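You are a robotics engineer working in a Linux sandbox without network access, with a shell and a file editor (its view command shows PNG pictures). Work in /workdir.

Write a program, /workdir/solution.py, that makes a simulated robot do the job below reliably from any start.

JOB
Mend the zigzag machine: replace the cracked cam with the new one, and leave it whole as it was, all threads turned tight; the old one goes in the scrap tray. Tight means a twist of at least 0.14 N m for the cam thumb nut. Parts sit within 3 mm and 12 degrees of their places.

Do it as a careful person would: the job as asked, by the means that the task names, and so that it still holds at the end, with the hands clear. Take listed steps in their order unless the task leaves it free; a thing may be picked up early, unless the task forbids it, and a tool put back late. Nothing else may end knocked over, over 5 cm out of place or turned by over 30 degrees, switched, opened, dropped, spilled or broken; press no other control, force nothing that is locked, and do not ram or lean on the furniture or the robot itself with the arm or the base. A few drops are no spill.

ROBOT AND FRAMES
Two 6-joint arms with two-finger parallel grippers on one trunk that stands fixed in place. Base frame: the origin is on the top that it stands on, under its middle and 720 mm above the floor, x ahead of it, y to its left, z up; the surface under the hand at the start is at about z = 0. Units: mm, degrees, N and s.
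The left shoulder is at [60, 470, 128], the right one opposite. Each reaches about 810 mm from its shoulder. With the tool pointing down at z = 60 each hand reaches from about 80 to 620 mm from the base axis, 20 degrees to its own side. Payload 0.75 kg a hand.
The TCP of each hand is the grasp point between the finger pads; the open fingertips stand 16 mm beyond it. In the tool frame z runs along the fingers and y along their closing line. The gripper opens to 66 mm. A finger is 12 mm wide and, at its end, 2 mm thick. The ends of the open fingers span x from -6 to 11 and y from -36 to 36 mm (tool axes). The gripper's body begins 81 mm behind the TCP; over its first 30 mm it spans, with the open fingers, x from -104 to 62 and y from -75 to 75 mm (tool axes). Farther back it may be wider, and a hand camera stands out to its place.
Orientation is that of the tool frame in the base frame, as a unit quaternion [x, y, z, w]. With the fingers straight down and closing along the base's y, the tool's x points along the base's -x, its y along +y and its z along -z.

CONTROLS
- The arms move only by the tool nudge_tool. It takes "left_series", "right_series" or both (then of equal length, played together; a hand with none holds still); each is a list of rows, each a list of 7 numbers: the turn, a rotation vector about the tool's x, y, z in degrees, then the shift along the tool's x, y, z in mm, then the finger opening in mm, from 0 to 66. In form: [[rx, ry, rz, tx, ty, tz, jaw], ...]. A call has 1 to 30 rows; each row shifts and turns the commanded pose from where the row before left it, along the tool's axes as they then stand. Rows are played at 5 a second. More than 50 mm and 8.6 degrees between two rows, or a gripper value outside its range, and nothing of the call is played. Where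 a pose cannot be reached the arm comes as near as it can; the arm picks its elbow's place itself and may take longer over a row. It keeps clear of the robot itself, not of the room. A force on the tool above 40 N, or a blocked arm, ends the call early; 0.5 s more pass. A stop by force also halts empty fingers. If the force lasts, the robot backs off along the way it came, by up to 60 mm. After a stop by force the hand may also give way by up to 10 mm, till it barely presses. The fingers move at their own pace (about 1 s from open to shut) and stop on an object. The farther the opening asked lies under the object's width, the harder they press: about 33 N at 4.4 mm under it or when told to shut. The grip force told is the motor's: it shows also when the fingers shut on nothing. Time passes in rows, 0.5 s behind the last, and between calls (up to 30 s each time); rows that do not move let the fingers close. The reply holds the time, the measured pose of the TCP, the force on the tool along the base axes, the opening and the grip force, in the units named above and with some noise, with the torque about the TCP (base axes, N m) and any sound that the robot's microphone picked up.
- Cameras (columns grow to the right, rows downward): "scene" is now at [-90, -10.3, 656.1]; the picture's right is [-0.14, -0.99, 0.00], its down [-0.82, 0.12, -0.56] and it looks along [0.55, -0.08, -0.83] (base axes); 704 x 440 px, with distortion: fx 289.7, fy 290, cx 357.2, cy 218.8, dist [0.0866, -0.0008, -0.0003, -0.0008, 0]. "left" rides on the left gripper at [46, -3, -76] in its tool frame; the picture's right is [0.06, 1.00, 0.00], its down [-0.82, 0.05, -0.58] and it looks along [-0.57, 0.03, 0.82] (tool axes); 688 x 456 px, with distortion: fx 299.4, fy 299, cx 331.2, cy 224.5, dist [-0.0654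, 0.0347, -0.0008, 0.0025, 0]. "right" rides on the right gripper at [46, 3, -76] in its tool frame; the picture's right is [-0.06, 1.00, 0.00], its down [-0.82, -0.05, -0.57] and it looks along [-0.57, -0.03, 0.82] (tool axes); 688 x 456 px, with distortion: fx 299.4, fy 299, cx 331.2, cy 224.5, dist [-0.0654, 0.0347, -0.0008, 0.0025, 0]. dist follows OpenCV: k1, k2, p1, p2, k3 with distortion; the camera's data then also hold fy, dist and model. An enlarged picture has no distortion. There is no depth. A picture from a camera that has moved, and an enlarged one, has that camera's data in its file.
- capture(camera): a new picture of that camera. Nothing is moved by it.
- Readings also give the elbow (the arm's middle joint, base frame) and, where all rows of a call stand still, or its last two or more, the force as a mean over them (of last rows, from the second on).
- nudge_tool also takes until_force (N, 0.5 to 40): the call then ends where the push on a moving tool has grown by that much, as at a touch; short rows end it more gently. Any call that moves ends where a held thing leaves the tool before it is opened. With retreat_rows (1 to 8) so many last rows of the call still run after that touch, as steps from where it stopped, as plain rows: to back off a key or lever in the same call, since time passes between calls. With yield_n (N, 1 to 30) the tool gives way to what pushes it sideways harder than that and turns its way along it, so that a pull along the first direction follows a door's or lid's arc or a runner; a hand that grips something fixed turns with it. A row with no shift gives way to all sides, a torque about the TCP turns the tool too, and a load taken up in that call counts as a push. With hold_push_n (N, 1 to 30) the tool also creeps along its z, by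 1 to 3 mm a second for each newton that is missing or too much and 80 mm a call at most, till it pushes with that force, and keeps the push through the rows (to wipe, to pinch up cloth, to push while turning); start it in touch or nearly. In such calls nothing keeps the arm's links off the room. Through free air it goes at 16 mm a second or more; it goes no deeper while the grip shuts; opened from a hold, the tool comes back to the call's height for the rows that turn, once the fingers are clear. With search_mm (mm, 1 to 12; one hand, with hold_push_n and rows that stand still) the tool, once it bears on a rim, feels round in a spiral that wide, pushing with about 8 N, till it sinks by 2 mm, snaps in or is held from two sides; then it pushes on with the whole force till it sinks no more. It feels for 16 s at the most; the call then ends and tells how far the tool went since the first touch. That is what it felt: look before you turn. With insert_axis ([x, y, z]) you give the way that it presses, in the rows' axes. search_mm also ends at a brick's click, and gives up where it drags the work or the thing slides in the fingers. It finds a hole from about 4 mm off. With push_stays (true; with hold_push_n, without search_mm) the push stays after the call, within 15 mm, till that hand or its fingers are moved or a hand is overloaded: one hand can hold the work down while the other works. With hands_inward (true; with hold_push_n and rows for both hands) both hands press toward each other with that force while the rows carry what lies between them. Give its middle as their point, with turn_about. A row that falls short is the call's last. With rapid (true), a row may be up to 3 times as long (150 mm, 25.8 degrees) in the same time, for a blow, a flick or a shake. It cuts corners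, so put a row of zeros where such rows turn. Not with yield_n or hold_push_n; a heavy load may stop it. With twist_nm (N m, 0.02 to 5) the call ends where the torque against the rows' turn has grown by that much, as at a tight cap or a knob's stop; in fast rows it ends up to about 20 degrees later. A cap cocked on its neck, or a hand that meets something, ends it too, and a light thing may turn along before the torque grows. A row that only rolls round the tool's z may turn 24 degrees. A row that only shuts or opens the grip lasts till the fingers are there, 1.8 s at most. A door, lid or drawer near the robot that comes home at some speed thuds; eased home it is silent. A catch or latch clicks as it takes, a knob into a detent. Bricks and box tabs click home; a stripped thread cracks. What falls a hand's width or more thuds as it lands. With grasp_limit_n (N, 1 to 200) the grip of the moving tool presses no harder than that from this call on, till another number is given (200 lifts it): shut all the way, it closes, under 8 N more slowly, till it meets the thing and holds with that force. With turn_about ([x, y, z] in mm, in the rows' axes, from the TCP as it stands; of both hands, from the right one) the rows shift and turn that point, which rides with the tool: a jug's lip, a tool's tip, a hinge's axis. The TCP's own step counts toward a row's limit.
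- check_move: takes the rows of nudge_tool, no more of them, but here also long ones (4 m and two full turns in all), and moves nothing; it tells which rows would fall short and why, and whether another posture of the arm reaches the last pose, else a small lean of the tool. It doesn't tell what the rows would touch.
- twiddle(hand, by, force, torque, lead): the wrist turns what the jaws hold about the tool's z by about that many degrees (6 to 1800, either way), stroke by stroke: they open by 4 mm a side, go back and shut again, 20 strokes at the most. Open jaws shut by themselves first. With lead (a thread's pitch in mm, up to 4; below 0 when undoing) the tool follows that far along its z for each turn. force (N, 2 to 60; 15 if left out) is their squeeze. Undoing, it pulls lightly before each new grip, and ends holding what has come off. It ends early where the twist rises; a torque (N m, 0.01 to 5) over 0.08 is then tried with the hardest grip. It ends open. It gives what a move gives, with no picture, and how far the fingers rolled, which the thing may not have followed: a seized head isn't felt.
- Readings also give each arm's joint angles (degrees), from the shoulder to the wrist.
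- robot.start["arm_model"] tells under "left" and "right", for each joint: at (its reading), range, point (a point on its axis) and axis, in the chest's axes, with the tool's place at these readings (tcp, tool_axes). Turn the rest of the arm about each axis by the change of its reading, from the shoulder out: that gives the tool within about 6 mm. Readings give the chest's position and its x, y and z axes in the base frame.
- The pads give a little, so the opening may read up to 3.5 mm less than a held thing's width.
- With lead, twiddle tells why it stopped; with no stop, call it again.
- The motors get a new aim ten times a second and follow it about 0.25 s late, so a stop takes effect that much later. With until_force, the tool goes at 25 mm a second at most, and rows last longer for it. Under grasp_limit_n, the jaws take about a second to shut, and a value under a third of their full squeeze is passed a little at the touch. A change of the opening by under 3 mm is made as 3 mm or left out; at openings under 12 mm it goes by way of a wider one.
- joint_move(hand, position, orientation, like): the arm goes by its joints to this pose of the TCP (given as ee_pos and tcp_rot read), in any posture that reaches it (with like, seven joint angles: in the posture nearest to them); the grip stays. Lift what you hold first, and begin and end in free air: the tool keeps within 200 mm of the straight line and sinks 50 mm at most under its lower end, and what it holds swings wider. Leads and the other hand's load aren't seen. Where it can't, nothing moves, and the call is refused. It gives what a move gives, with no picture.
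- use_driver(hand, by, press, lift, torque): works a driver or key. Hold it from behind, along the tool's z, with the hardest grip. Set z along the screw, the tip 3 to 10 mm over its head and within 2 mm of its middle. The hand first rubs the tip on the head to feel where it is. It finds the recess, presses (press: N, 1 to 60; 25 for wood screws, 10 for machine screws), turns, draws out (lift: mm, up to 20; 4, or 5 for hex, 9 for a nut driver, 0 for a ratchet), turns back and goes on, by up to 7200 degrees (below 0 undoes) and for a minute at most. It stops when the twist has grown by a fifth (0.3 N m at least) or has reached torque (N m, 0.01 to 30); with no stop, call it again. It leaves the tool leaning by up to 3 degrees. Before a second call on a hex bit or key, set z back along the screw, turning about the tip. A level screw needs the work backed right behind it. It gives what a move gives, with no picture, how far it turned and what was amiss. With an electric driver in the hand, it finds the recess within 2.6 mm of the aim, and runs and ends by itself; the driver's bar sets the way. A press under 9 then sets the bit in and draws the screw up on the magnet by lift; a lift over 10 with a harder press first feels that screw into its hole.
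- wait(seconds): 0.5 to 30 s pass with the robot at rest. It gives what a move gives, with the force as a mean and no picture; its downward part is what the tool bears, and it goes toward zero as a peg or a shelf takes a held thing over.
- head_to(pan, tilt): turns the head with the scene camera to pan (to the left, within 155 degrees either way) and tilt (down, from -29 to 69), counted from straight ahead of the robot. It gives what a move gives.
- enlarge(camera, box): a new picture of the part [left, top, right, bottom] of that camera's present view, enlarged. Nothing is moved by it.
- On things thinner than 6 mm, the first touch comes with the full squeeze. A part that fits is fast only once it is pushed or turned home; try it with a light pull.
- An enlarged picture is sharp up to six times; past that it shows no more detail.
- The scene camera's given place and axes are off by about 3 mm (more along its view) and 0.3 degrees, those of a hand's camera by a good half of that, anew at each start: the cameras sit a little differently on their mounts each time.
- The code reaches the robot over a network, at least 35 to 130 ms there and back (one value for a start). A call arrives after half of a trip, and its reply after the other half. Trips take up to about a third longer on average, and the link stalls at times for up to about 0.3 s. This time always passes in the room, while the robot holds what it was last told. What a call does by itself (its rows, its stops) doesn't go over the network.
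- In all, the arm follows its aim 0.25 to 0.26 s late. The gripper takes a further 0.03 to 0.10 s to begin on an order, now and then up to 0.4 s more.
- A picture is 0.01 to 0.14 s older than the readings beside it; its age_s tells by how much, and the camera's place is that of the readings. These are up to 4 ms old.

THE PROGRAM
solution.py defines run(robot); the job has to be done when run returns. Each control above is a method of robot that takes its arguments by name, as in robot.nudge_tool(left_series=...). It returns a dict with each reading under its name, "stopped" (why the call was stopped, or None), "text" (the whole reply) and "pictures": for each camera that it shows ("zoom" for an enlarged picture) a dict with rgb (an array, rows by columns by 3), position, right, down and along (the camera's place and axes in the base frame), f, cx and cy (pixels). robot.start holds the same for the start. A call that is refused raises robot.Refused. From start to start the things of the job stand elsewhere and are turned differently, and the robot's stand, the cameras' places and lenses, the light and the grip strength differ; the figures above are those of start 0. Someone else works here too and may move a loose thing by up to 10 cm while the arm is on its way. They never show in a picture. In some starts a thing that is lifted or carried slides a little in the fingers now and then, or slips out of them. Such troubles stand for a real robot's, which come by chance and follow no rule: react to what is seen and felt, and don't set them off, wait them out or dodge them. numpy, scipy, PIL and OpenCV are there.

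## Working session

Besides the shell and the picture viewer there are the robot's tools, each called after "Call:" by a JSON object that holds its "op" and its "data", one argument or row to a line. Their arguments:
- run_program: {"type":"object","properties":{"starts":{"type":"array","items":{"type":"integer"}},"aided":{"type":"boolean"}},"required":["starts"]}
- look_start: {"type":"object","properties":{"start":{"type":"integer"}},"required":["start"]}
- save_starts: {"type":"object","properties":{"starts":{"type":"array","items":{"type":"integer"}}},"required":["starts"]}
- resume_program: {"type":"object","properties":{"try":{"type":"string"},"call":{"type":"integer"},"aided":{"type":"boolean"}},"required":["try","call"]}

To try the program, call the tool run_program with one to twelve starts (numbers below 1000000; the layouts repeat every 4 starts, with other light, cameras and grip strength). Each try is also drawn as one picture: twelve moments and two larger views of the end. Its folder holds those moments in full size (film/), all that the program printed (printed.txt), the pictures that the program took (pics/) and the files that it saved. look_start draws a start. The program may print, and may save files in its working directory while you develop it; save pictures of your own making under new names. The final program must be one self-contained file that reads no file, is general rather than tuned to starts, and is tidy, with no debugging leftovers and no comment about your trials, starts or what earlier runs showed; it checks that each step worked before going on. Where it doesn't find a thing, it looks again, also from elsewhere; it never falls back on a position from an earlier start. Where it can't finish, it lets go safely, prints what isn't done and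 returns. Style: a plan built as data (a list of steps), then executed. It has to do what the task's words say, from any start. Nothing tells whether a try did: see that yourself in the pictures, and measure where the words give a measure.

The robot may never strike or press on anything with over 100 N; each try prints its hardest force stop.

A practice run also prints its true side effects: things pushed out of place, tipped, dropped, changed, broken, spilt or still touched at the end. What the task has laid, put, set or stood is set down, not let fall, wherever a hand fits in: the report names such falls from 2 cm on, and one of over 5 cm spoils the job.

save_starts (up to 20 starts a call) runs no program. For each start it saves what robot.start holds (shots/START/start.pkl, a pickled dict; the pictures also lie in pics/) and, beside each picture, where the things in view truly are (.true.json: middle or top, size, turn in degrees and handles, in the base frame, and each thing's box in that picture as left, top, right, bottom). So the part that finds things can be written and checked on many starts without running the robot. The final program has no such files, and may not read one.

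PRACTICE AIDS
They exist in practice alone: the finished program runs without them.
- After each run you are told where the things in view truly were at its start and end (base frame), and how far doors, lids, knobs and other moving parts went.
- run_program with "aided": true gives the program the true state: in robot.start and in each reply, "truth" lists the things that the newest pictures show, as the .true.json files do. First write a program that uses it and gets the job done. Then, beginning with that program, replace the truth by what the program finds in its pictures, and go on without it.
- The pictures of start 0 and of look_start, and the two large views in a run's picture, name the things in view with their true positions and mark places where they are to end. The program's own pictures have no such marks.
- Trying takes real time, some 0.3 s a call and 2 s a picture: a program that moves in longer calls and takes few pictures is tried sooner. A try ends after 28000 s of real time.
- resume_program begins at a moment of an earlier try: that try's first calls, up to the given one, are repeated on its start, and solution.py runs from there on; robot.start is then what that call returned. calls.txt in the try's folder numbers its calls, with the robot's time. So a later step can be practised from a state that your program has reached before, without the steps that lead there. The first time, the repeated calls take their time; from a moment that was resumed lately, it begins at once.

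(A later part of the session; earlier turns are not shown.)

```bash
cd /workdir && cat src/i_job.py; cat dev/hooks.py; cat mk.py
```

```text
# ---------------------------------------------------------------------------- the job

TIGHT = 0.14     # N m
STROKE = 270.0   # how far the wrist turns the nut with one grip
ATTEMPTS = 5
DITHER = [(0, 0), (0, 0), (0, 0), (.7, 0), (-.7, 0), (0, .7), (0, -.7), (1, 1), (-1, -1), (1, -1), (-1, 1)]


class Job:
    """The steps of the plan. Each begins by looking where its thing is, so that it can be tried again."""

    def __init__(self, robot):
        self.bench = Bench(robot)
        self.hands = Hands(self.bench)

    # ------------------------------------------------------------------------ where things are

    def seated(self, thing):
        """Whether a thing sits in its place; a cam on its shaft can only be high by a whole rim, so it has more room."""
        off = inverse(self.bench.machine.pose() @ SEATS[thing.name]) @ thing.pose()
        return (np.linalg.norm(off[:2, 3]) < 3 and abs(off[2, 3]) < (4.5 if thing.body is CAM_BODY else 2.5)
                and tilt_of(off) < 5 and (abs(yaw_of(off)) < 10 or thing is self.bench.nut))

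    def in_tray(self, thing):
        return (abs(transform(inverse(self.bench.tray.pose()), thing.pose()[:3, 3])) < (35, 45, 10)).all()

    def on_machine(self, thing):
        """Whether the head camera shows a lost thing on its seat, or caught over it."""
        bench, seat = self.bench, SEATS[thing.name]
        for height in (seat[2, 3], {bench.cover: DECK_TOP, bench.nut: THREAD_START}.get(thing, SPINDLE_TOP)):
            thing.put(bench.machine, shifted(seat, z=height - seat[2, 3]), UNSURE)
            if bench.see(bench.head, thing, support=CONVINCING):
                return True
        thing.carrier, thing.anchor = None, None
        return False

    def find(self, thing):
        if not (self.bench.spot(thing) or self.bench.scan(thing) or self.hands.peer(thing)):
            raise Trouble(f"the {thing.name} is nowhere to be seen")

    def take_stock(self, thing):
        """With the hands out of the way, looks where this thing and the loose ones are, and where the table is bare."""
        bench = self.bench
        for arm in bench.arms:
            self.hands.rest(arm)
        if bench.cover.carrier is not bench.machine:
            bench.see(bench.head, bench.machine)
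        for other in bench.known():
            if other.carrier is None and other not in (thing, bench.machine) and not bench.still_there(other):
                bench.spot(other)
        if not bench.still_there(thing) and not self.on_machine(thing):
            self.find(thing)
        bench.table = TableMap(bench, bench.head.picture())

    # ------------------------------------------------------------------------ picking and mounting

    def arms_in_order(self):
        """The arm on the side away from the tray comes first: there is more room to leave things."""
        bench = self.bench
        tray = bench.tray.top() if bench.tray.anchor is not None else bench.tray.last_seen
        return sorted(bench.arms, key=lambda arm: -np.linalg.norm(arm.shoulder - tray))

    def pick(self, arm, thing, grip):
        self.hands.reach_for(arm, thing, grip)
        if thing is self.bench.nut and thing.carrier is self.bench.machine:
            self.undo_nut(arm, grip)
        else:
            self.hands.take_over(arm, thing)
        self.hands.lift(thing)

    def move_aside(self, thing):
        threaded = thing is self.bench.nut and thing.carrier is self.bench.machine
        arm, grip, target = self.hands.choose_aside(thing, self.arms_in_order(), (0,) if threaded else None)
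        self.pick(arm, thing, grip)
        self.hands.leave(thing, target)

    def fetch(self, thing, targets, leans=None):
        """Picks a thing up in a grip that suits one of the targets, which is returned."""
        choice = self.hands.choose(thing, targets, leans=leans)
        if not choice:
            self.move_aside(thing)
            raise Trouble(f"the {thing.name} had to be moved to a handier place first")
        arm, grip, target = choice
        self.pick(arm, thing, grip)
        return target

    def line_up(self, thing, place, within):
        """Brings a held thing to a place given in the machine's axes, by eye."""
        bench, hands, arm = self.bench, self.hands, thing.carrier
        hands.check_hold(thing)
        if thing is bench.cover:
            bench.see(bench.head, thing)
        else:
            bench.see(arm.camera, bench.machine)
        goal = hands.holding(thing, bench.machine.pose() @ place)
        arm.glide(goal, step=5)
        arm.settle(goal, within)

    def mount(self, thing, place, rims):
        """Lowers a held thing onto a place in the machine's axes, past rims given as (x to keep, height)."""
        hands, machine, arm = self.hands, self.bench.machine, thing.carrier
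        within = (.6, 2, .5 if thing is self.bench.cover else 1.2)

        def at(x, y, z):
            return shifted(place, x, y, z - place[2, 3])

        clear = STUD_TOP + (27 if thing is self.bench.cover else 15)
        hands.travel(arm, arm.raised(hands.holding(thing, machine.pose() @ at(0, 0, clear)), 0))
        self.line_up(thing, at(0, 0, clear - 6), (2, 3, 1.5))
        self.line_up(thing, at(rims[0][0], 0, rims[0][1] + 8), (1.5, 3, 1.2))
        for x, rim in rims:
            for dx, dy in DITHER:
                self.line_up(thing, at(x + dx, dy, rim + 3.5), within)
                target, past = machine.pose() @ at(x + dx, dy, rim), max(place[2, 3] - rim + 2, -3)
                if hands.press(thing, target, 8) < past or hands.wiggle(thing, target, 7) < past:
                    break
            else:
                raise Trouble(f"the {thing.name} does not go on")
        for depth in (5, 10):
            hands.press(thing, machine.pose() @ place, depth)
            hands.check_hold(thing)
            if thing.pose()[2, 3] < (machine.pose() @ place)[2, 3] + (3.5 if thing.body is CAM_BODY else 2):
                return
        raise Trouble(f"the {thing.name} does not go all the way down")

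    def confirm_seat(self, thing):
        bench = self.bench
        for arm in bench.arms:
            self.hands.rest(arm)
        if not (bench.still_there(thing) and self.seated(thing)):
            raise Trouble(f"the {thing.name} does not sit in its place")
        thing.put(bench.machine, SEATS[thing.name], ON_SPINDLE)

    # ------------------------------------------------------------------------ the nut

    def encircle_nut(self, arm, wrist):
        """Rolls the open hand to a wrist angle and brings its fingers round the nut anew."""
        nut = self.bench.nut
        arm.set_jaw(nut.grip.opening)
        arm.roll(wrist - arm.wrist())
        arm.settle(upright(*nut.pose()[:3, 3] + (0, 0, 1.5)) @ grip_pose(nut.grip, yaw_of(arm.pose() @ DOWN), 0), (1.5, 2.3, 2.5), 6)

    def stroke(self, arm, angle, **limits):
        """Takes a new grip, turns the nut by this angle (above zero does it up) and looks how high it then stands."""
        nut = self.bench.nut
        self.encircle_nut(arm, -angle / 2)
        self.hands.grasp(arm, nut)
        start = arm.wrist()
        stopped = arm.roll(angle, **limits)
        if not self.hands.grips(arm, nut):
            raise Trouble("the fingers slid off the nut")
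        nut.anchor = shifted(nut.anchor, z=PITCH * (start - arm.wrist()) / 360)
        self.bench.belief.loosen(nut.name, (0, 0, .5, 0, 0, 0))
        self.bench.see(arm.camera, nut)
        return stopped

    def comes_along(self, arm):
        """Whether the hand can rise under a light pull; if not, it goes back."""
        before = arm.pose()
        arm.glide(shifted(before, z=7), step=3)
        if arm.pose()[2, 3] > before[2, 3] + 3:
            return True
        arm.glide(before)
        return False

    def undo_nut(self, arm, grip):
        nut, stopped = self.bench.nut, None
        self.hands.grasp(arm, nut)
        for _ in range(20):
            in_hand = pose((inverse(arm.pose()) @ nut.pose())[:3, 3], inverse(grip)[:3, :3])
            if not stopped and nut.local()[2, 3] > THREAD_START - 2 and self.comes_along(arm):
                nut.put(arm, in_hand, IN_HAND)
                return self.hands.check_hold(nut)
            stopped = self.stroke(arm, -STROKE)
        raise Trouble("the nut does not come off")

    def start_thread(self, nut):
        """Sets the nut on its stud and turns it till it holds against a pull; gives the arm that did so."""
        machine = self.bench.machine
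        target = self.fetch(nut, [machine.pose() @ upright(0, 0, THREAD_START, yaw) for yaw in range(0, 360, 15)], (0,))
        arm, place = nut.carrier, inverse(machine.pose()) @ target
        self.mount(nut, place, [(0, STUD_TOP)])
        nut.put(machine, place, ON_SPINDLE)
        arm.roll(min(120, STROKE / 2 - arm.wrist()))
        in_hand = inverse(arm.pose()) @ nut.pose()
        if self.hands.grips(arm, nut) and self.comes_along(arm):
            nut.put(arm, in_hand, IN_HAND)
            raise Trouble("the nut did not catch its thread")
        return arm

    def tighten(self, arm):
        """Twists the nut till the pads creep; gives the highest twist, less the wrist's own friction."""
        def creep(count):
            twists = []
            for _ in range(count):
                arm.roll(2)
                twists.append(arm.twist())
            return twists

        self.encircle_nut(arm, -10)
        friction = np.mean(creep(8)[1:])
        self.encircle_nut(arm, arm.wrist())
        self.hands.grasp(arm, self.bench.nut)
        return np.convolve(creep(10), np.ones(4) / 4, "valid").max() - friction

    # ------------------------------------------------------------------------ steps

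    def survey(self, cover):
        bench, machine = self.bench, self.bench.machine
        for arm in bench.arms:
            bench.calibrate_hand_camera(arm)
            arm.find_command()
        for y in (0, 250, -250):
            bench.head.turn_to(np.array([260, y, 100.]))
            if machine.anchor is not None or bench.search(bench.head, cover, (100, y - 250), (500, y + 250), SEATS["cover"][2, 3]):
                break
        else:
            raise Trouble("the machine is nowhere to be seen")
        machine.put(None, cover.pose() @ inverse(SEATS["cover"]), (3, 3, .4, .1, .1, 1))
        cover.put(machine, SEATS["cover"], (.6, .6, .3, .1, .1, .2))
        for name in ("cracked cam", "scallop cam", "nut"):
            bench.things[name].put(machine, SEATS[name], ON_SPINDLE)
        bench.face_machine()
        bench.see(bench.head, cover)
        self.find(bench.things["new cam"])
        self.find(bench.tray)

    def take_off(self, thing):
        self.take_stock(thing)
        if thing.pose()[2, 3] > DECK_TOP - 30:
            self.move_aside(thing)

    def scrap(self, cam):
        bench, hands, tray = self.bench, self.hands, self.bench.tray
        if tray.anchor is None:
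            self.find(tray)
        self.take_stock(cam)
        if tray.anchor is None:
            raise Trouble("the tray is out of sight")
        if self.in_tray(cam):
            return
        target = self.fetch(cam, [tray.pose() @ upright(0, 0, TRAY_FLOOR, yaw) for yaw in range(0, 360, 20)])
        arm = cam.carrier
        hands.travel(arm, hands.holding(cam, shifted(target, z=110)))
        self.bench.belief.loosen(tray.name, (2, 2, 0, 0, 0, 2))
        if not bench.follow(arm.camera, tray, (8, 8, 0, 0, 0, 5)):
            raise Trouble("the tray is not where it was")
        target[:2, 3] = tray.top()[:2]
        arm.glide(hands.holding(cam, shifted(target, z=30)))
        hands.set_down(cam, target)
        hands.rest(arm)
        if not (bench.still_there(tray) and bench.still_there(cam) and self.in_tray(cam)):
            raise Trouble("the cracked cam does not show in the tray")

    def put_on(self, thing):
        machine, seat = self.bench.machine, SEATS[thing.name]
        self.take_stock(thing)
        if not self.seated(thing):
            rims = [(0, DECK_TOP)] if thing is self.bench.cover else [(-.8, STUD_TOP), (0, SPINDLE_TOP)]
            self.fetch(thing, [machine.pose() @ shifted(seat, z=rims[0][1] - seat[2, 3])])
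            self.mount(thing, seat, rims)
            self.hands.let_go(thing, machine, UNSURE)
        self.confirm_seat(thing)

    def screw_on(self, nut):
        hands = self.hands
        self.take_stock(nut)
        if nut.carrier is self.bench.machine and nut.local()[2, 3] < THREAD_START - 3:
            arm, grip, _ = hands.choose_aside(nut, self.arms_in_order(), (0,))
            hands.reach_for(arm, nut, grip)
        else:
            arm = self.start_thread(nut)
        for _ in range(18):
            left = (nut.local()[2, 3] - SEATS["nut"][2, 3]) * 360 / PITCH
            if left > 270:
                self.stroke(arm, min(left - 170, STROKE), twist_nm=.12)
            elif self.stroke(arm, 140, pace=5, twist_nm=.08) or left < -150:
                twist = self.tighten(arm)
                if twist > TIGHT + .04:
                    break
        else:
            raise Trouble("the nut does not get tight")
        print(f"the nut holds a twist of {twist:.2f} N m")
        arm.set_jaw(nut.grip.opening)
        self.confirm_seat(nut)

    # ------------------------------------------------------------------------ when a step fails

    def free_hand(self, arm):
        """Leaves what the hand holds in a safe place and draws the hand back."""
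        hands, load = self.hands, self.hands.load(arm)
        if load and arm.opening() < 5:
            load.lose()
        elif load:
            try:
                hands.lift(load)
            except Trouble:
                hands.let_go(load, self.bench.machine if load.pose()[2, 3] > DECK_TOP - 30 else None, UNSURE)
            else:
                hands.leave(load, hands.choose_aside(load, [arm])[2])
        elif arm.jaw == 0 and arm.opening() > 5:
            arm.set_jaw(min(66, arm.opening() + 14))
        hands.rest(arm)

    def free_hands(self):
        for arm in self.bench.arms:
            for _ in range(3):
                try:
                    self.free_hand(arm)
                    break
                except Trouble as trouble:
                    print(f"while freeing the {arm.side} hand: {trouble}")

    def carry_out(self, step):
        for _ in range(ATTEMPTS):
            try:
                step.action(self, self.bench.things[step.thing])
                return True
            except Trouble as trouble:
                print(f"{step.text}: {trouble}")
                self.free_hands()
        return False


Step = namedtuple("Step", "action thing text")
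PLAN = [
    Step(Job.survey, "cover", "find the machine, the new cam and the tray"),
    Step(Job.take_off, "cover", "take the cover off"),
    Step(Job.take_off, "nut", "undo the thumb nut"),
    Step(Job.take_off, "scallop cam", "take the scallop cam off"),
    Step(Job.scrap, "cracked cam", "lay the cracked cam in the scrap tray"),
    Step(Job.put_on, "new cam", "fit the new cam"),
    Step(Job.put_on, "scallop cam", "put the scallop cam back"),
    Step(Job.screw_on, "nut", "screw the thumb nut on tight"),
    Step(Job.put_on, "cover", "put the cover back"),
    Step(Job.scrap, "cracked cam", "see that the cracked cam still lies in the tray"),
]


def run(robot):
    job = Job(robot)
    for number, step in enumerate(PLAN):
        if not job.carry_out(step):
            print("Not done: " + "; ".join(rest.text for rest in PLAN[number:]) + ".")
            return
    print("Done: the new cam is in, the machine is whole and the cracked cam lies in the tray.")

# ======================= development hooks (not part of the final program)
import builtins, pickle, time, base64, zlib
np.set_printoptions(precision=2, suppress=True, linewidth=220)
_log = open('log.txt', 'w'); _fits = []; _calls = []; _state = {}; _snaps = {}
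def log(*a): builtins.print(f"[{len(_calls):3d}]", *a, file=_log, flush=True)
def print(*a): log('PRINT', *a); builtins.print(*a)
def v6(T): return np.r_[T[:3, 3], yaw_of(T), tilt_of(T)]
_call = Link.call
def call(self, control, **k):
    try: r = _call(self, control, **k)
    except Trouble as e: log('REFUSED', e); raise
    _calls.append((control, k, {a: b for a, b in r.items() if a != 'pictures'}))
    if 'truth' in r: _state['truth'] = {t['name']: t for t in r['truth'] if 'centre' in t}
    if r.get('stopped'): log('STOPPED', control, r['stopped'])
    odd = [l for l in r['text'].split('\n') if not l.startswith(('left_', 'right_', 'chest', 'head pan', 'clock', 'left joints allow', 'right joints allow', 'stops so far'))]
    if odd and control != 'enlarge': log('NOTE', control, {a: b for a, b in k.items() if 'series' not in a}, '|', ' ; '.join(odd))
    return r
Link.call = call
_NAMES = {'cover': 'top cover', 'nut': 'cam thumb nut', 'tray': 'scrap tray'}
def truth(name):
    t = _state.get('truth', {}).get(_NAMES.get(name, name))
    return f"TRUE {t['centre']} yaw {t['yaw'] + 90} tilt {t['tilt']} z {t['foot_top_z']}" if t else ''
_picture = Camera.picture
def picture(self, *a, **k):
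    v = _picture(self, *a, **k); v.number = sum(c[0] == 'enlarge' for c in _calls) - 1; return v
Camera.picture = picture
_match = Bench.match
def match(self, camera, view, thing):
    t = time.process_time(); measure, fit = _match(self, camera, view, thing); guess = measure(); S = self.belief.spread(measure)[1]
    _fits.append(dict(call=len(_calls), zoom=view.number, camera=camera.name, thing=thing.name, guess=guess, S=S, pose=fit.pose, good=fit.good, support=fit.support, hidden=np.packbits(view.hidden), held=isinstance(thing.carrier, Arm), on=getattr(thing.carrier, 'name', None), world=camera.pose()))
    _state['fit'] = f"  see#{len(_fits) - 1} {thing.name} by {camera.name}: {'ok ' if fit.good else 'BAD'} sup {fit.support:.2f} n {fit.count} sh {np.array(fit.shares)} step {fit.step.round(1)} m2 {fit.step @ np.linalg.solve(S, fit.step):.1f}"
    return measure, fit
Bench.match = match
_see = Bench.see
def see(self, camera, thing, *a, **k):
    r = _see(self, camera, thing, *a, **k); T = thing.pose()
    log(_state['fit'], f"-> {T[:3, 3].round(1)} yaw {yaw_of(T):.1f} tilt {tilt_of(T):.1f}" if r else '', truth(thing.name))
    return r
Bench.see = see
def _wrap(name):
    old = getattr(Arm, name)
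    def new(self, *path, **k):
        r = old(self, *path, **k); R = self.link.readings; T = self.pose() @ TIPS; s = self.side
        extra = f"miss {(T[:3, 3] - (path[-1] @ TIPS)[:3, 3]).round(1)} {to_vector(T @ inverse(path[-1] @ TIPS))[3:].round(1)}" if np.ndim(path[-1]) == 2 else f"{np.round(path)} {k} -> {r} T {R[s + '_torque']}"
        log(f"  {s[0]} {name} t={R['clock']:.0f} tips {T[:3, 3].round(1)} {extra} q {np.round(self.joints).astype(int)} F {R[s + '_contact_force']} jaw {self.opening()}/{R[s + '_grasp_force']}")
        return r
    setattr(Arm, name, new)
for _n in ('glide', 'trim', 'roll', 'set_jaw'): _wrap(_n)
_tm = TableMap.__init__
def _tminit(self, *a):
    _tm(self, *a); n = _state['maps'] = _state.get('maps', 0) + 1
    cv2.imwrite(f'map{n:02d}.png', np.dstack([self.bare * 200, self.heights([], 0) * .9, self.unknown * 255]).astype('u1')[::-1, ::-1].repeat(4, 0).repeat(4, 1))
TableMap.__init__ = _tminit
_choose = Hands.choose
def choose(self, thing, *a, **k):
    t = time.process_time(); r = _choose(self, thing, *a, **k)
    log('choose', thing.name, r and (r[0].side, 'az', round(yaw_of(thing.pose() @ r[1] @ DOWN)), 'lean', round(tilt_of(r[1] @ DOWN)), v6(r[2])), f'cpu {time.process_time() - t:.1f}'); return r
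Hands.choose = choose
_press = Hands.press
def press(self, thing, target, depth):
    r = _press(self, thing, target, depth); log('PRESS', thing.name, 'to', target[2, 3].round(1), 'depth', depth, '->', round(r, 1), truth(thing.name)); return r
Hands.press = press
_wiggle = Hands.wiggle
def wiggle(self, thing, target, depth):
    r = _wiggle(self, thing, target, depth); log('WIGGLE', thing.name, 'to', target[2, 3].round(1), 'depth', depth, '->', round(r, 1), truth(thing.name)); return r
Hands.wiggle = wiggle
_plays = []; _play = Arm.play
def play(self, aims):
    import sys
    before, droop = self.joints, self.droop; _play(self, aims)
    _plays.append(dict(call=len(_calls), side=self.side, aims=np.array(aims), before=before, after=self.joints, droop=droop, jaw=self.jaw, stack=[sys._getframe(k).f_code.co_name for k in range(1, 5)], F=self.link.readings[self.side + '_contact_force']))
Arm.play = play
def _lean(start):
    s = {k: v for k, v in start.items() if k != 'pictures'}
    s['pictures'] = {k: {**p, 'rgb': np.zeros_like(p['rgb'])} for k, p in start['pictures'].items()}; return s
def snap(job, label):
    b = job.bench; who = lambda c: None if c is None else getattr(c, 'side', None) or c.name
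    _snaps[label] = zlib.compress(pickle.dumps(dict(call=len(_calls) + _state.get('base', 0), start=_state['start'], readings={k: v for k, v in b.link.readings.items() if k != 'pictures'}, belief=dict(b.belief.__dict__), given=b.head.given,
        arms=[{k: getattr(a, k) for k in ('joints', 'command', 'droop', 'jaw')} for a in b.arms],
        things={n: {**{k: v for k, v in t.__dict__.items() if k not in ('belief', 'shape', 'body', 'grip')}, 'carrier': who(t.carrier)} for n, t in b.things.items()},
        job={k: v for k, v in job.__dict__.items() if k not in ('bench', 'hands')})))
    log('=== SNAP', label, 'call', len(_calls) + _state.get('base', 0))
_jobinit = Job.__init__
def _init(self, robot):
    if RESUME is None:
        _state['start'] = _lean(robot.start); return _jobinit(self, robot)
    s = pickle.loads(zlib.decompress(base64.b64decode(RESUME))); _state['start'] = s['start']; _state['base'] = s['call']
    class Stand:
        start = s['start']
        def __getattr__(_, k): return getattr(robot, k)
    _jobinit(self, Stand()); b = self.bench; b.link.readings.update(s['readings']); b.belief.__dict__.update(s['belief']); b.head.given = s['given']; self.__dict__.update(s['job'])
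    log('resumed: clock', s['readings']['clock'], robot.start.get('clock'), s['readings']['left_ee_pos'], robot.start.get('left_ee_pos'))
    for a, d in zip(b.arms, s['arms']): a.__dict__.update(d)
    who = {None: None, **b.things, **{a.side: a for a in b.arms}}
    for n, d in s['things'].items(): b.things[n].__dict__.update({**d, 'carrier': who[d['carrier']]})
Job.__init__ = _init
def _step(i, f, text):
    def g(job, *a):
        if str(i) not in _snaps: snap(job, str(i))
        log('=== STEP', i, text, 't', job.bench.link.readings['clock'], 'cpu', round(time.process_time())); return f(job, *a)
    return g
PLAN[:] = [Step(_step(i, p[0], p[-1]), *p[1:]) for i, p in enumerate(PLAN)][FIRST:LAST]
_run = run
def run(robot):
    import traceback
    try: (experiment if 'experiment' in globals() else _run)(robot)
    except Exception: log(traceback.format_exc()); builtins.print(traceback.format_exc()[-600:])
    finally:
        pickle.dump(_fits, open('fits.pkl', 'wb')); pickle.dump(_calls, open('calls.pkl', 'wb')); pickle.dump(_snaps, open('snaps.pkl', 'wb')); pickle.dump(_plays, open('plays.pkl', 'wb')); log('cpu', time.process_time())
#!/usr/bin/env python3
"""mk.py [run label [last [extra file]]] - builds solution.py with development hooks; 'final' builds it without."""
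import sys,glob,pickle,base64,zlib,py_compile
src=''.join(open(f).read() for f in sorted(glob.glob('/workdir/src/*.py'))); a=sys.argv[1:]+[None]*4
if a[0]!='final':
    res,first=None,0
    if a[0] and a[0]!='-':
        z=pickle.load(open(glob.glob(f'/workdir/runs/{a[0]}*/snaps.pkl')[0],'rb'))[a[1]]; res=base64.b64encode(z).decode(); first=int(a[1]) if a[1].isdigit() else 0
        print('resume at call',pickle.loads(zlib.decompress(z))['call'])
    src+=f"\nRESUME, FIRST, LAST = {res!r}, {first}, {int(a[2]) if a[2] and a[2]!='-' else None}\n"+(open(a[3]).read() if a[3] else '')+open('/workdir/dev/hooks.py').read()
open('/workdir/solution.py','w').write(src); py_compile.compile('/workdir/solution.py',doraise=True); print('built',src.count('\n'))
```

```bash
cd /workdir && ./mk.py final && grep -c "" solution.py && grep -n "truth\|open(" solution.py
```

```text
built 1546
1546
```

Call:
{"op": "run_program", "data": {
  "starts": [57,58,59,60,61,62,63,64,65,66,67,68],
  "aided": false
}}

```text
start 57: the program ran to its end; ended at 666 s after 463 calls; force stops 0; side effects: none; picture: runs/031_start57/film.png
truly, at the start (base frame, mm): new cam middle [165.0, 320.0, 8.0], turned -65.0 degrees; top cover middle [195.0, 57.0, 230.0], turned -90.0 degrees; scrap tray top [145.0, -260.0, 4.0], turned -90.0 degrees; leaflet middle [425.0, -315.0, 133.0], turned -81.0 degrees; fabric bolt middle [360.0, -800.0, 203.0], turned -91.0 degrees; scrap tray middle [145.0, -260.0, 13.0], turned -90.0 degrees
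truly, at the end (base frame, mm): top cover middle [195.0, 57.0, 230.0], turned -90.0 degrees; cracked cam middle [145.0, -256.0, 12.0], turned -110.0 degrees; scrap tray top [145.0, -260.0, 4.0], turned -90.0 degrees; leaflet middle [425.0, -315.0, 133.0], turned -81.0 degrees; fabric bolt middle [360.0, -800.0, 203.0], turned -91.0 degrees; scrap tray middle [145.0, -260.0, 13.0], turned -90.0 degrees
the nut holds a twist of 0.29 N m
Done: the new cam is in, the machine is whole and the cracked cam lies in the tray.

start 58: the program ran to its end; ended at 680 s after 482 calls; force stops 0; side effects: none; picture: runs/031_start58/film.png
truly, at the start (base frame, mm): new cam middle [165.0, 320.0, 8.0], turned -65.0 degrees; top cover middle [195.0, 57.0, 230.0], turned -90.0 degrees; scrap tray top [145.0, -260.0, 4.0], turned -90.0 degrees; leaflet middle [464.0, -315.0, 133.0], turned -74.0 degrees; fabric bolt middle [360.0, -800.0, 203.0], turned -91.0 degrees; scrap tray middle [145.0, -260.0, 13.0], turned -90.0 degrees
truly, at the end (base frame, mm): top cover middle [195.0, 58.0, 230.0], turned -90.0 degrees; cracked cam middle [150.0, -259.0, 12.0], turned -112.0 degrees; scrap tray top [145.0, -260.0, 4.0], turned -90.0 degrees; leaflet middle [464.0, -315.0, 133.0], turned -74.0 degrees; fabric bolt middle [360.0, -800.0, 203.0], turned -91.0 degrees; scrap tray middle [145.0, -260.0, 13.0], turned -90.0 degrees
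the nut holds a twist of 0.21 N m
Done: the new cam is in, the machine is whole and the cracked cam lies in the tray.

start 59: the program ran to its end; ended at 646 s after 473 calls; force stops 0; side effects: none; picture: runs/031_start59/film.png
truly, at the start (base frame, mm): new cam middle [165.0, 320.0, 8.0], turned -65.0 degrees; top cover middle [195.0, 57.0, 230.0], turned -90.0 degrees; scrap tray top [145.0, -260.0, 4.0], turned -90.0 degrees; leaflet middle [427.0, -336.0, 133.0], turned -93.0 degrees; fabric bolt middle [360.0, -800.0, 203.0], turned -91.0 degrees; scrap tray middle [145.0, -260.0, 13.0], turned -90.0 degrees
truly, at the end (base frame, mm): top cover middle [195.0, 57.0, 230.0], turned -90.0 degrees; cracked cam middle [148.0, -256.0, 12.0], turned -111.0 degrees; scrap tray top [145.0, -260.0, 4.0], turned -90.0 degrees; leaflet middle [427.0, -336.0, 133.0], turned -93.0 degrees; fabric bolt middle [360.0, -800.0, 203.0], turned -91.0 degrees; scrap tray middle [145.0, -260.0, 13.0], turned -90.0 degrees
the nut holds a twist of 0.19 N m
Done: the new cam is in, the machine is whole and the cracked cam lies in the tray.

start 60: the program ran to its end; ended at 683 s after 481 calls; force stops 0; side effects: none; picture: runs/031_start60/film.png
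truly, at the start (base frame, mm): new cam middle [165.0, 320.0, 8.0], turned -65.0 degrees; top cover middle [195.0, 57.0, 230.0], turned -90.0 degrees; scrap tray top [145.0, -260.0, 4.0], turned -90.0 degrees; leaflet middle [411.0, -307.0, 133.0], turned -86.0 degrees; fabric bolt middle [360.0, -800.0, 203.0], turned -91.0 degrees; scrap tray middle [145.0, -260.0, 13.0], turned -90.0 degrees
truly, at the end (base frame, mm): top cover middle [196.0, 57.0, 230.0], turned -90.0 degrees; cracked cam middle [149.0, -256.0, 12.0], turned -111.0 degrees; scrap tray top [145.0, -260.0, 4.0], turned -90.0 degrees; leaflet middle [411.0, -307.0, 133.0], turned -86.0 degrees; fabric bolt middle [360.0, -800.0, 203.0], turned -91.0 degrees; scrap tray middle [145.0, -260.0, 13.0], turned -90.0 degrees
the nut holds a twist of 0.25 N m
Done: the new cam is in, the machine is whole and the cracked cam lies in the tray.

start 61: the program ran to its end; ended at 664 s after 480 calls; force stops 0; side effects: none; picture: runs/031_start61/film.png
truly, at the start (base frame, mm): new cam middle [165.0, 320.0, 8.0], turned -65.0 degrees; top cover middle [195.0, 57.0, 230.0], turned -90.0 degrees; scrap tray top [145.0, -260.0, 4.0], turned -90.0 degrees; leaflet middle [425.0, -315.0, 133.0], turned -81.0 degrees; fabric bolt middle [360.0, -800.0, 203.0], turned -91.0 degrees; scrap tray middle [145.0, -260.0, 13.0], turned -90.0 degrees
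truly, at the end (base frame, mm): top cover middle [195.0, 58.0, 230.0], turned -90.0 degrees; cracked cam middle [147.0, -255.0, 12.0], turned -110.0 degrees; scrap tray top [145.0, -260.0, 4.0], turned -90.0 degrees; leaflet middle [425.0, -315.0, 133.0], turned -81.0 degrees; fabric bolt middle [360.0, -800.0, 203.0], turned -91.0 degrees; scrap tray middle [145.0, -260.0, 13.0], turned -90.0 degrees
the nut holds a twist of 0.29 N m
Done: the new cam is in, the machine is whole and the cracked cam lies in the tray.

start 62: the program ran to its end; ended at 707 s after 509 calls; force stops 0; side effects: none; picture: runs/031_start62/film.png
truly, at the start (base frame, mm): new cam middle [165.0, 320.0, 8.0], turned -65.0 degrees; top cover middle [195.0, 57.0, 230.0], turned -90.0 degrees; scrap tray top [145.0, -260.0, 4.0], turned -90.0 degrees; leaflet middle [464.0, -315.0, 133.0], turned -74.0 degrees; fabric bolt middle [360.0, -800.0, 203.0], turned -91.0 degrees; scrap tray middle [145.0, -260.0, 13.0], turned -90.0 degrees
truly, at the end (base frame, mm): top cover middle [195.0, 58.0, 230.0], turned -90.0 degrees; cracked cam middle [151.0, -258.0, 12.0], turned -111.0 degrees; scrap tray top [145.0, -260.0, 4.0], turned -90.0 degrees; leaflet middle [464.0, -315.0, 133.0], turned -74.0 degrees; fabric bolt middle [360.0, -800.0, 203.0], turned -91.0 degrees; scrap tray middle [145.0, -260.0, 13.0], turned -90.0 degrees
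the nut holds a twist of 0.31 N m
Done: the new cam is in, the machine is whole and the cracked cam lies in the tray.

start 63: the program ran to its end; ended at 797 s after 550 calls; force stops 0; side effects: none; picture: runs/031_start63/film.png
truly, at the start (base frame, mm): new cam middle [165.0, 320.0, 8.0], turned -65.0 degrees; top cover middle [195.0, 57.0, 230.0], turned -90.0 degrees; scrap tray top [145.0, -260.0, 4.0], turned -90.0 degrees; leaflet middle [427.0, -336.0, 133.0], turned -93.0 degrees; fabric bolt middle [360.0, -800.0, 203.0], turned -91.0 degrees; scrap tray middle [145.0, -260.0, 13.0], turned -90.0 degrees
truly, at the end (base frame, mm): top cover middle [195.0, 57.0, 230.0], turned -90.0 degrees; cracked cam middle [147.0, -254.0, 12.0], turned -110.0 degrees; scrap tray top [145.0, -260.0, 4.0], turned -90.0 degrees; leaflet middle [427.0, -336.0, 133.0], turned -93.0 degrees; fabric bolt middle [360.0, -800.0, 203.0], turned -91.0 degrees; scrap tray middle [145.0, -260.0, 13.0], turned -90.0 degrees
take the cover off: the left arm was stopped: stopped in row 14 (left hand): the held thing left the tool; the commanded pose is now the measured one
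the nut holds a twist of 0.27 N m
Done: the new cam is in, the machine is whole and the cracked cam lies in the tray.

start 64: the program ran to its end; ended at 679 s after 468 calls; force stops 0; side effects: none; picture: runs/031_start64/film.png
truly, at the start (base frame, mm): new cam middle [165.0, 320.0, 8.0], turned -65.0 degrees; top cover middle [195.0, 57.0, 230.0], turned -90.0 degrees; scrap tray top [145.0, -260.0, 4.0], turned -90.0 degrees; leaflet middle [411.0, -307.0, 133.0], turned -86.0 degrees; fabric bolt middle [360.0, -800.0, 203.0], turned -91.0 degrees; scrap tray middle [145.0, -260.0, 13.0], turned -90.0 degrees
truly, at the end (base frame, mm): top cover middle [195.0, 58.0, 230.0], turned -90.0 degrees; cracked cam middle [148.0, -255.0, 12.0], turned -110.0 degrees; scrap tray top [145.0, -260.0, 4.0], turned -90.0 degrees; leaflet middle [411.0, -307.0, 133.0], turned -86.0 degrees; fabric bolt middle [360.0, -800.0, 203.0], turned -91.0 degrees; scrap tray middle [145.0, -260.0, 13.0], turned -90.0 degrees
the nut holds a twist of 0.29 N m
Done: the new cam is in, the machine is whole and the cracked cam lies in the tray.

start 65: the program ran to its end; ended at 695 s after 495 calls; force stops 0; side effects: none; picture: runs/031_start65/film.png
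truly, at the start (base frame, mm): new cam middle [165.0, 320.0, 8.0], turned -65.0 degrees; top cover middle [195.0, 57.0, 230.0], turned -90.0 degrees; scrap tray top [145.0, -260.0, 4.0], turned -90.0 degrees; leaflet middle [425.0, -315.0, 133.0], turned -81.0 degrees; fabric bolt middle [360.0, -800.0, 203.0], turned -91.0 degrees; scrap tray middle [145.0, -260.0, 13.0], turned -90.0 degrees
truly, at the end (base frame, mm): top cover middle [195.0, 57.0, 230.0], turned -90.0 degrees; cracked cam middle [147.0, -257.0, 12.0], turned -111.0 degrees; scrap tray top [145.0, -260.0, 4.0], turned -90.0 degrees; leaflet middle [425.0, -315.0, 133.0], turned -81.0 degrees; fabric bolt middle [360.0, -800.0, 203.0], turned -91.0 degrees; scrap tray middle [145.0, -260.0, 13.0], turned -90.0 degrees
take the cover off: the left arm was stopped: stopped in row 15 (left hand): the held thing left the tool; the commanded pose is now the measured one
the nut holds a twist of 0.23 N m
Done: the new cam is in, the machine is whole and the cracked cam lies in the tray.

start 66: the program ran to its end; ended at 701 s after 513 calls; force stops 0; side effects: none; picture: runs/031_start66/film.png
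truly, at the start (base frame, mm): new cam middle [165.0, 320.0, 8.0], turned -65.0 degrees; top cover middle [195.0, 57.0, 230.0], turned -90.0 degrees; scrap tray top [145.0, -260.0, 4.0], turned -90.0 degrees; leaflet middle [464.0, -315.0, 133.0], turned -74.0 degrees; fabric bolt middle [360.0, -800.0, 203.0], turned -91.0 degrees; scrap tray middle [145.0, -260.0, 13.0], turned -90.0 degrees
truly, at the end (base frame, mm): top cover middle [195.0, 57.0, 230.0], turned -90.0 degrees; cracked cam middle [152.0, -258.0, 12.0], turned -112.0 degrees; scrap tray top [145.0, -260.0, 4.0], turned -90.0 degrees; leaflet middle [464.0, -315.0, 133.0], turned -74.0 degrees; fabric bolt middle [360.0, -800.0, 203.0], turned -91.0 degrees; scrap tray middle [145.0, -260.0, 13.0], turned -90.0 degrees
put the scallop cam back: the scallop cam is not where it was
the nut holds a twist of 0.21 N m
Done: the new cam is in, the machine is whole and the cracked cam lies in the tray.

start 67: the program ran to its end; ended at 727 s after 501 calls; force stops 0; side effects: none; picture: runs/031_start67/film.png
truly, at the start (base frame, mm): new cam middle [165.0, 320.0, 8.0], turned -65.0 degrees; top cover middle [195.0, 57.0, 230.0], turned -90.0 degrees; scrap tray top [145.0, -260.0, 4.0], turned -90.0 degrees; leaflet middle [427.0, -336.0, 133.0], turned -93.0 degrees; fabric bolt middle [360.0, -800.0, 203.0], turned -91.0 degrees; scrap tray middle [145.0, -260.0, 13.0], turned -90.0 degrees
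truly, at the end (base frame, mm): top cover middle [195.0, 58.0, 230.0], turned -90.0 degrees; cracked cam middle [148.0, -254.0, 12.0], turned -110.0 degrees; scrap tray top [145.0, -260.0, 4.0], turned -90.0 degrees; leaflet middle [427.0, -336.0, 133.0], turned -93.0 degrees; fabric bolt middle [360.0, -800.0, 203.0], turned -91.0 degrees; scrap tray middle [145.0, -260.0, 13.0], turned -90.0 degrees
the nut holds a twist of 0.24 N m
Done: the new cam is in, the machine is whole and the cracked cam lies in the tray.

start 68: the program ran to its end; ended at 720 s after 492 calls; force stops 0; side effects: none; picture: runs/031_start68/film.png
truly, at the start (base frame, mm): new cam middle [165.0, 320.0, 8.0], turned -65.0 degrees; top cover middle [195.0, 57.0, 230.0], turned -90.0 degrees; scrap tray top [145.0, -260.0, 4.0], turned -90.0 degrees; leaflet middle [411.0, -307.0, 133.0], turned -86.0 degrees; fabric bolt middle [360.0, -800.0, 203.0], turned -91.0 degrees; scrap tray middle [145.0, -260.0, 13.0], turned -90.0 degrees
truly, at the end (base frame, mm): top cover middle [195.0, 57.0, 230.0], turned -90.0 degrees; cracked cam middle [149.0, -258.0, 12.0], turned -92.0 degrees; scrap tray top [145.0, -260.0, 4.0], turned -90.0 degrees; leaflet middle [411.0, -307.0, 133.0], turned -86.0 degrees; fabric bolt middle [360.0, -800.0, 203.0], turned -91.0 degrees; scrap tray middle [145.0, -260.0, 13.0], turned -90.0 degrees
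the nut holds a twist of 0.32 N m
Done: the new cam is in, the machine is whole and the cracked cam lies in the tray.
```

```bash
cd /workdir && cp solution.py final_031.py && ls runs/031_start63 runs/031_start63/film && cat runs/031_start63/printed.txt && ls runs/031_start63/pics | wc -l
```

```text
runs/031_start63:
calls.txt
film
film.png
pics
printed.txt
solution.py

runs/031_start63/film:
00_0s.png
01_28s.png
02_72s.png
03_97s.png
04_128s.png
05_188s.png
06_236s.png
07_338s.png
08_421s.png
09_519s.png
10_716s.png
11_797s.png
take the cover off: the left arm was stopped: stopped in row 14 (left hand): the held thing left the tool; the commanded pose is now the measured one
the nut holds a twist of 0.27 N m
Done: the new cam is in, the machine is whole and the cracked cam lies in the tray.
370
```

View /workdir/runs/031_start63/film.png

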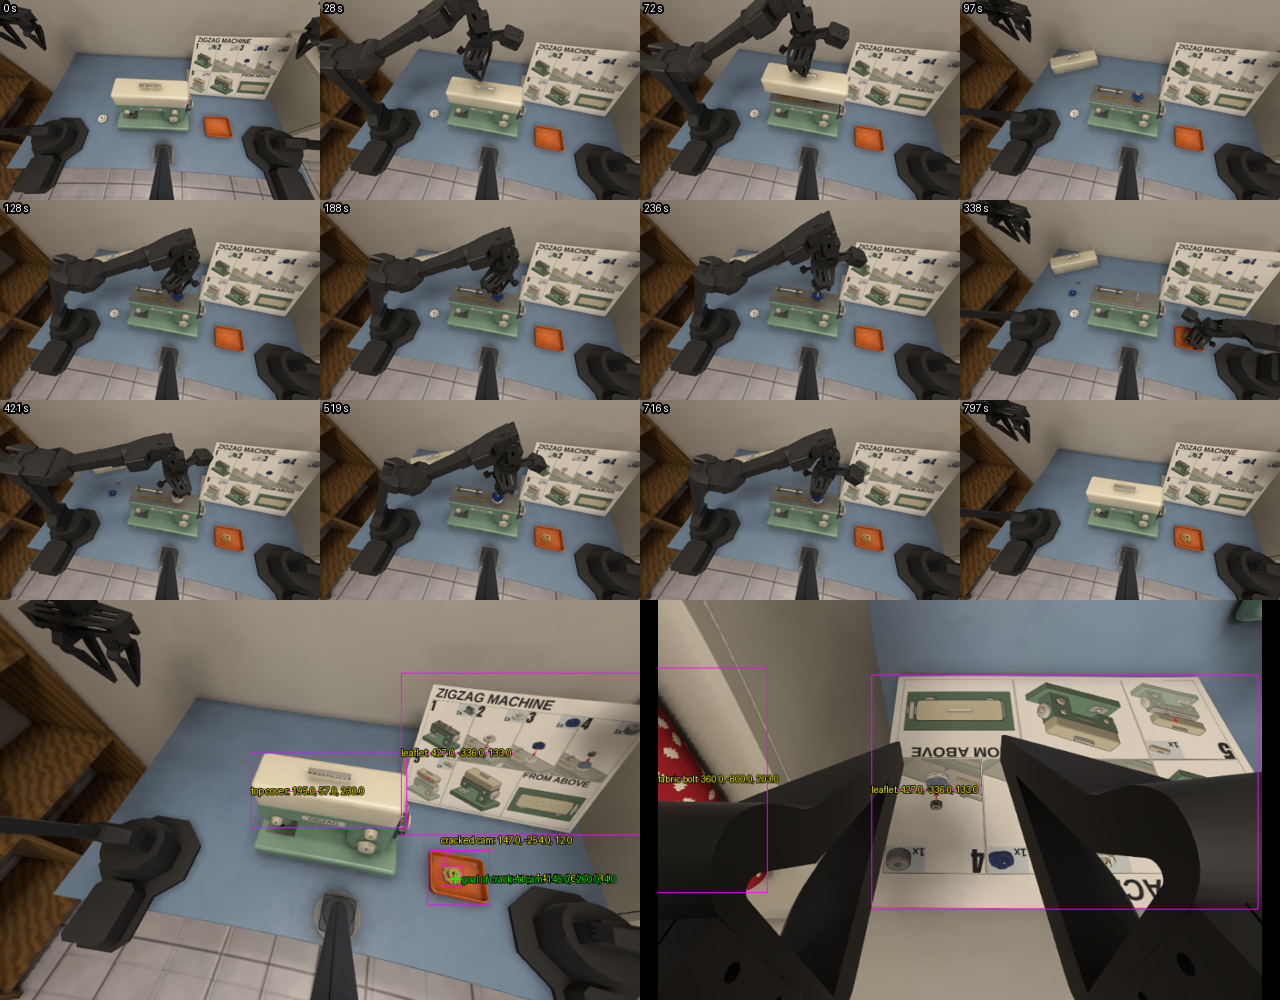

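```bash
cd /workdir && for f in pert.py reach.py off.py ed.py show.py dev/drop.py summ.py; do echo "=== $f"; cat $f; done; ls dev; nproc
```

```text
=== pert.py
"""perturbation test of fit_shape on recorded pictures"""
import os; os.environ['OMP_NUM_THREADS']='1'; os.environ['OPENBLAS_NUM_THREADS']='1'
from rv import *
import vt, sys, collections, multiprocessing as mp, time
cv2.setNumThreads(1)
SH={'cover':COVER,'machine':DECK,'nut':NUT,'scallop cam':SCALLOP_CAM,'cracked cam':CRACKED_CAM,'new cam':NEW_CAM,'tray':TRAY}
def one(a):
    f,seed=a; r=np.random.default_rng(seed); v=view_of(f); S=f['S']
    d=np.linalg.cholesky(S)@unit(r.standard_normal(6))*4.5
    t=time.process_time(); F=fit_shape(v,SH[f['thing']],f['pose']@inverse(from_vector(d)),S)
    t=time.process_time()-t; sh=SH[f['thing']]; A,B=Samples(sh,f['pose']),Samples(sh,F.pose)
    a,b=v.pixels(transform(f['pose'],A.points)),v.pixels(transform(F.pose,B.points)); m=v.shows(a)
    al=unit(v.pixels(transform(f['pose'],A.points+.1*A.along))-a+1e-9); dd=b[None]-a[:,None]; k=np.linalg.norm(dd,axis=2).argmin(1); dd=dd[np.arange(len(a)),k]
    e=np.percentile(abs(dd[:,0]*al[:,1]-dd[:,1]*al[:,0])[m],80)
    return (f['thing'],f['camera']=='scene'),F.good,e<2.5,t
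if __name__=='__main__':
    jobs=[]
    for run in sys.argv[1:]:
        for f in runfits(run):
            if f['good'] and np.sqrt(np.trace(f['S'][:3,:3]))>2: jobs+=[(f,len(jobs)+k) for k in range(4 if f['thing']=='tray' and f['camera']!='scene' else 1)]
    R=collections.defaultdict(list)
    for k,*x in mp.Pool(2).map(one,jobs): R[k].append(x)
    for k in sorted(R):
        x=np.array(R[k],float); print(k,len(x),'right',int((x[:,0]*x[:,1]).sum()),'wrong-but-good',int((x[:,0]*(1-x[:,1])).sum()),'bad',int((1-x[:,0]).sum()),'cpu %.2f'%x[:,2].mean())
=== reach.py
from off import *
import multiprocessing as mp
run,label,name=sys.argv[1:4]; job,view=restore(run,label); b=job.bench; th=b.things[name]; T0=th.pose(); x0,y0=T0[:2,3]; print(T0[:3,3],yaw_of(T0))
b.table.unknown&=True
def one(p):
    x,y=p; th.put(None,upright(x,y,0,yaw_of(T0)),ON_TABLE)
    H=b.table.heights([th],0); foot=transform(th.pose(),np.vstack(th.body))
    foot=foot[:,:2]+(foot[:,:2]-foot[:,:2].mean(0))*(-.4 if name!='cover' else -.05)
    if (H[b.table.cells(foot)]>0).any(): return '#'
    seat=SEATS[name]; tg=[b.machine.pose()@shifted(seat,z=(DECK_TOP if name=='cover' else STUD_TOP)-seat[2,3])] if name!='nut' else [b.machine.pose()@upright(0,0,THREAD_START,a) for a in range(0,360,15)]
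    c=job.hands.choose(th,tg,leans=(0,) if name=='nut' else None)
    if c: return '.' if c[0].side=='left' else 'r'
    try: job.hands.choose_aside(th,job.arms_in_order()); return 'a'
    except Trouble: return 'X'
xs=np.arange(100,-101,-12.5); ys=np.arange(100,-101,-12.5); P=[(x0+x,y0+y) for x in xs for y in ys]; m=[np.hypot(x,y)<104 for x in xs for y in ys]
R=iter(mp.Pool(2).map(one,[p for p,k in zip(P,m) if k])); R=np.array([next(R) if k else ' ' for k in m]).reshape(len(xs),-1)
for x,r in zip(xs,R): print('%4d'%(x0+x),' '.join(r))
=== off.py
"""offline job from a snapshot"""
import os; os.environ['OMP_NUM_THREADS']='1'; os.environ['OPENBLAS_NUM_THREADS']='1'
from tl import *
import zlib,sys
exec(''.join(open(f).read() for f in sorted(glob.glob('/workdir/src/*.py'))))
def restore(run,label):
    s=pickle.loads(zlib.decompress(pickle.load(open(f'/workdir/runs/{run}/snaps.pkl','rb'))[label]))
    class R: start=s['start']
    job=Job(R); b=job.bench; b.link.readings.update(s['readings']); b.belief.__dict__.update(s['belief']); b.head.given=s['given']
    for a,d in zip(b.arms,s['arms']): a.__dict__.update(d)
    who={None:None,**b.things,**{a.side:a for a in b.arms}}
    for n,d in s['things'].items(): b.things[n].__dict__.update({**d,'carrier':who[d['carrier']]})
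    C=pickle.load(open(f'/workdir/runs/{run}/calls.pkl','rb')); Z=sorted(glob.glob(f'/workdir/runs/{run}/pics/*zoom.png')); E=[(i,c[1]) for i,c in enumerate(C) if c[0]=='enlarge']
    k=next(n for n,(i,a) in enumerate(E) if i>=s['call'] and a['camera']=='scene' and a['box'][2]-a['box'][0]>700)
    view=View(load(Z[k])); b.table=TableMap(b,view); return job,view
=== ed.py
def sub(f,a,b):
    import glob
    f=glob.glob(f'/workdir/src/{f}_*.py')[0] if len(f)==1 else f
    s=open(f).read(); assert s.count(a)==1,(f,a,s.count(a)); open(f,'w').write(s.replace(a,b))
def cut(f,a,b,new):
    import glob
    f=glob.glob(f'/workdir/src/{f}_*.py')[0] if len(f)==1 else f
    s=open(f).read(); assert s.count(a)==1,(f,a,s.count(a)); i=s.index(a); j=s.index(b,i+1); open(f,'w').write(s[:i]+new+s[j:])
=== show.py
from rv import *
import sys
SH={'cover':COVER,'machine':DECK,'nut':NUT,'scallop cam':SCALLOP_CAM,'cracked cam':CRACKED_CAM,'new cam':NEW_CAM,'tray':TRAY}
ims=[]
for a in sys.argv[1:]:
    run,i=a.split(':'); f=runfits(run)[int(i)]; v=view_of(f)
    im=np.clip(v.rgb*min(2.5,240/np.percentile(v.rgb,99)),0,255); im[v.hidden>0]=im[v.hidden>0]*.7+(40,0,40); im=np.ascontiguousarray(im.astype('u1'))
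    for T,col in ((f['guess'],(255,0,0)),(f['pose'],(0,255,0))):
        for p in v.pixels(transform(T,Samples(SH[f['thing']],T).points)): cv2.circle(im,(int(p[0]),int(p[1])),1,col,-1)
    cv2.putText(im,f"{a} {f['thing']} {f['support']:.2f}",(5,15),0,.5,(255,255,0)); ims.append(cv2.copyMakeBorder(im,0,456-im.shape[0],0,704-im.shape[1],0))
if len(ims)%2 and len(ims)>1: ims.append(0*ims[0])
cv2.imwrite('/tmp/s.png',(np.vstack([np.hstack(ims[k:k+2]) for k in range(0,len(ims),2)]))[...,::-1])
=== dev/drop.py

def experiment(robot):
    job = Job(robot); b = job.bench; rnd = np.random.default_rng(int(robot.start['pictures']['scene']['rgb'].sum()))
    todo = {'nut', 'scallop cam', 'cracked cam'}; lift = Hands.lift
    def dropping(self, thing):
        lift(self, thing)
        if thing.name in todo and thing.pose()[2, 3] > 200:
            todo.discard(thing.name); arm = thing.carrier; d = rnd.uniform(2, 25); a = rnd.uniform(40, 100) * (1 if arm.side == 'left' else -1); z = rnd.uniform(252, 272)
            if abs(arm.wrist()) > 100: arm.roll(-arm.wrist())
            T = thing.pose(); arm.glide(arm.raised(self.holding(thing, shifted(T, d * np.cos(np.radians(a)), d * np.sin(np.radians(a)), z - T[2, 3])), 0))
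            arm.set_jaw(45); robot.wait(seconds=2); arm.set_jaw(0)
            raise Trouble(f'DROPPED {thing.name} d {d:.0f} z {z:.0f}')
    Hands.lift = dropping
    for step in PLAN[:2]: job.carry_out(step)
    for step in PLAN[2:5]:
        th = b.things[step.thing]
        try: step.action(job, th)
        except Trouble as e: print(e); job.free_hands()
        b.head.picture(); print('LIES', th.name, truth(th.name))
        try:
            job.take_stock(th); print('FOUND', v6(th.pose()), truth(th.name)); job.move_aside(th); print('MOVED')
        except Trouble as e: print('FAILED', e); job.free_hands()
        if th.anchor is not None and th.carrier is b.machine: break
=== summ.py
import sys,glob,re
for d in sorted(glob.glob(f'/workdir/runs/{sys.argv[1]}_start*'),key=lambda s:int(s.split('start')[1])):
    L=open(d+'/log.txt').read().split('\n'); n=[l for l in L if l.startswith('[')][-1][:5]
    bad=[l for l in L if 'BAD' in l]; wig=sum('WIGGLE' in l for l in L); tw=[re.search(r'twist of (\S+)',l)[1] for l in L if 'holds a twist' in l]
    print(d.split('/')[-1],n,'BAD',len(bad),'wiggles',wig,'twist',tw,'DONE' if any('PRINT Done' in l for l in L) else '*** NOT DONE')
    odd=[l for l in L if ('PRINT' in l and 'Done' not in l and 'holds a twist' not in l) or ('STOPPED' in l and 'torque grew' not in l and 'held thing left' not in l) or 'REFUSED' in l or 'Traceback' in l or ('NOTE' in l and re.search('thud|crack|left the|slip',l))]
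    for l in odd[:6]: print('     ',l[:170])
base0.py
drop.py
hooks.py
kin.py
t1.py
t2.py
t3.py
t4.py
t5.py
t6.py
t7.py
t8.py
2
```

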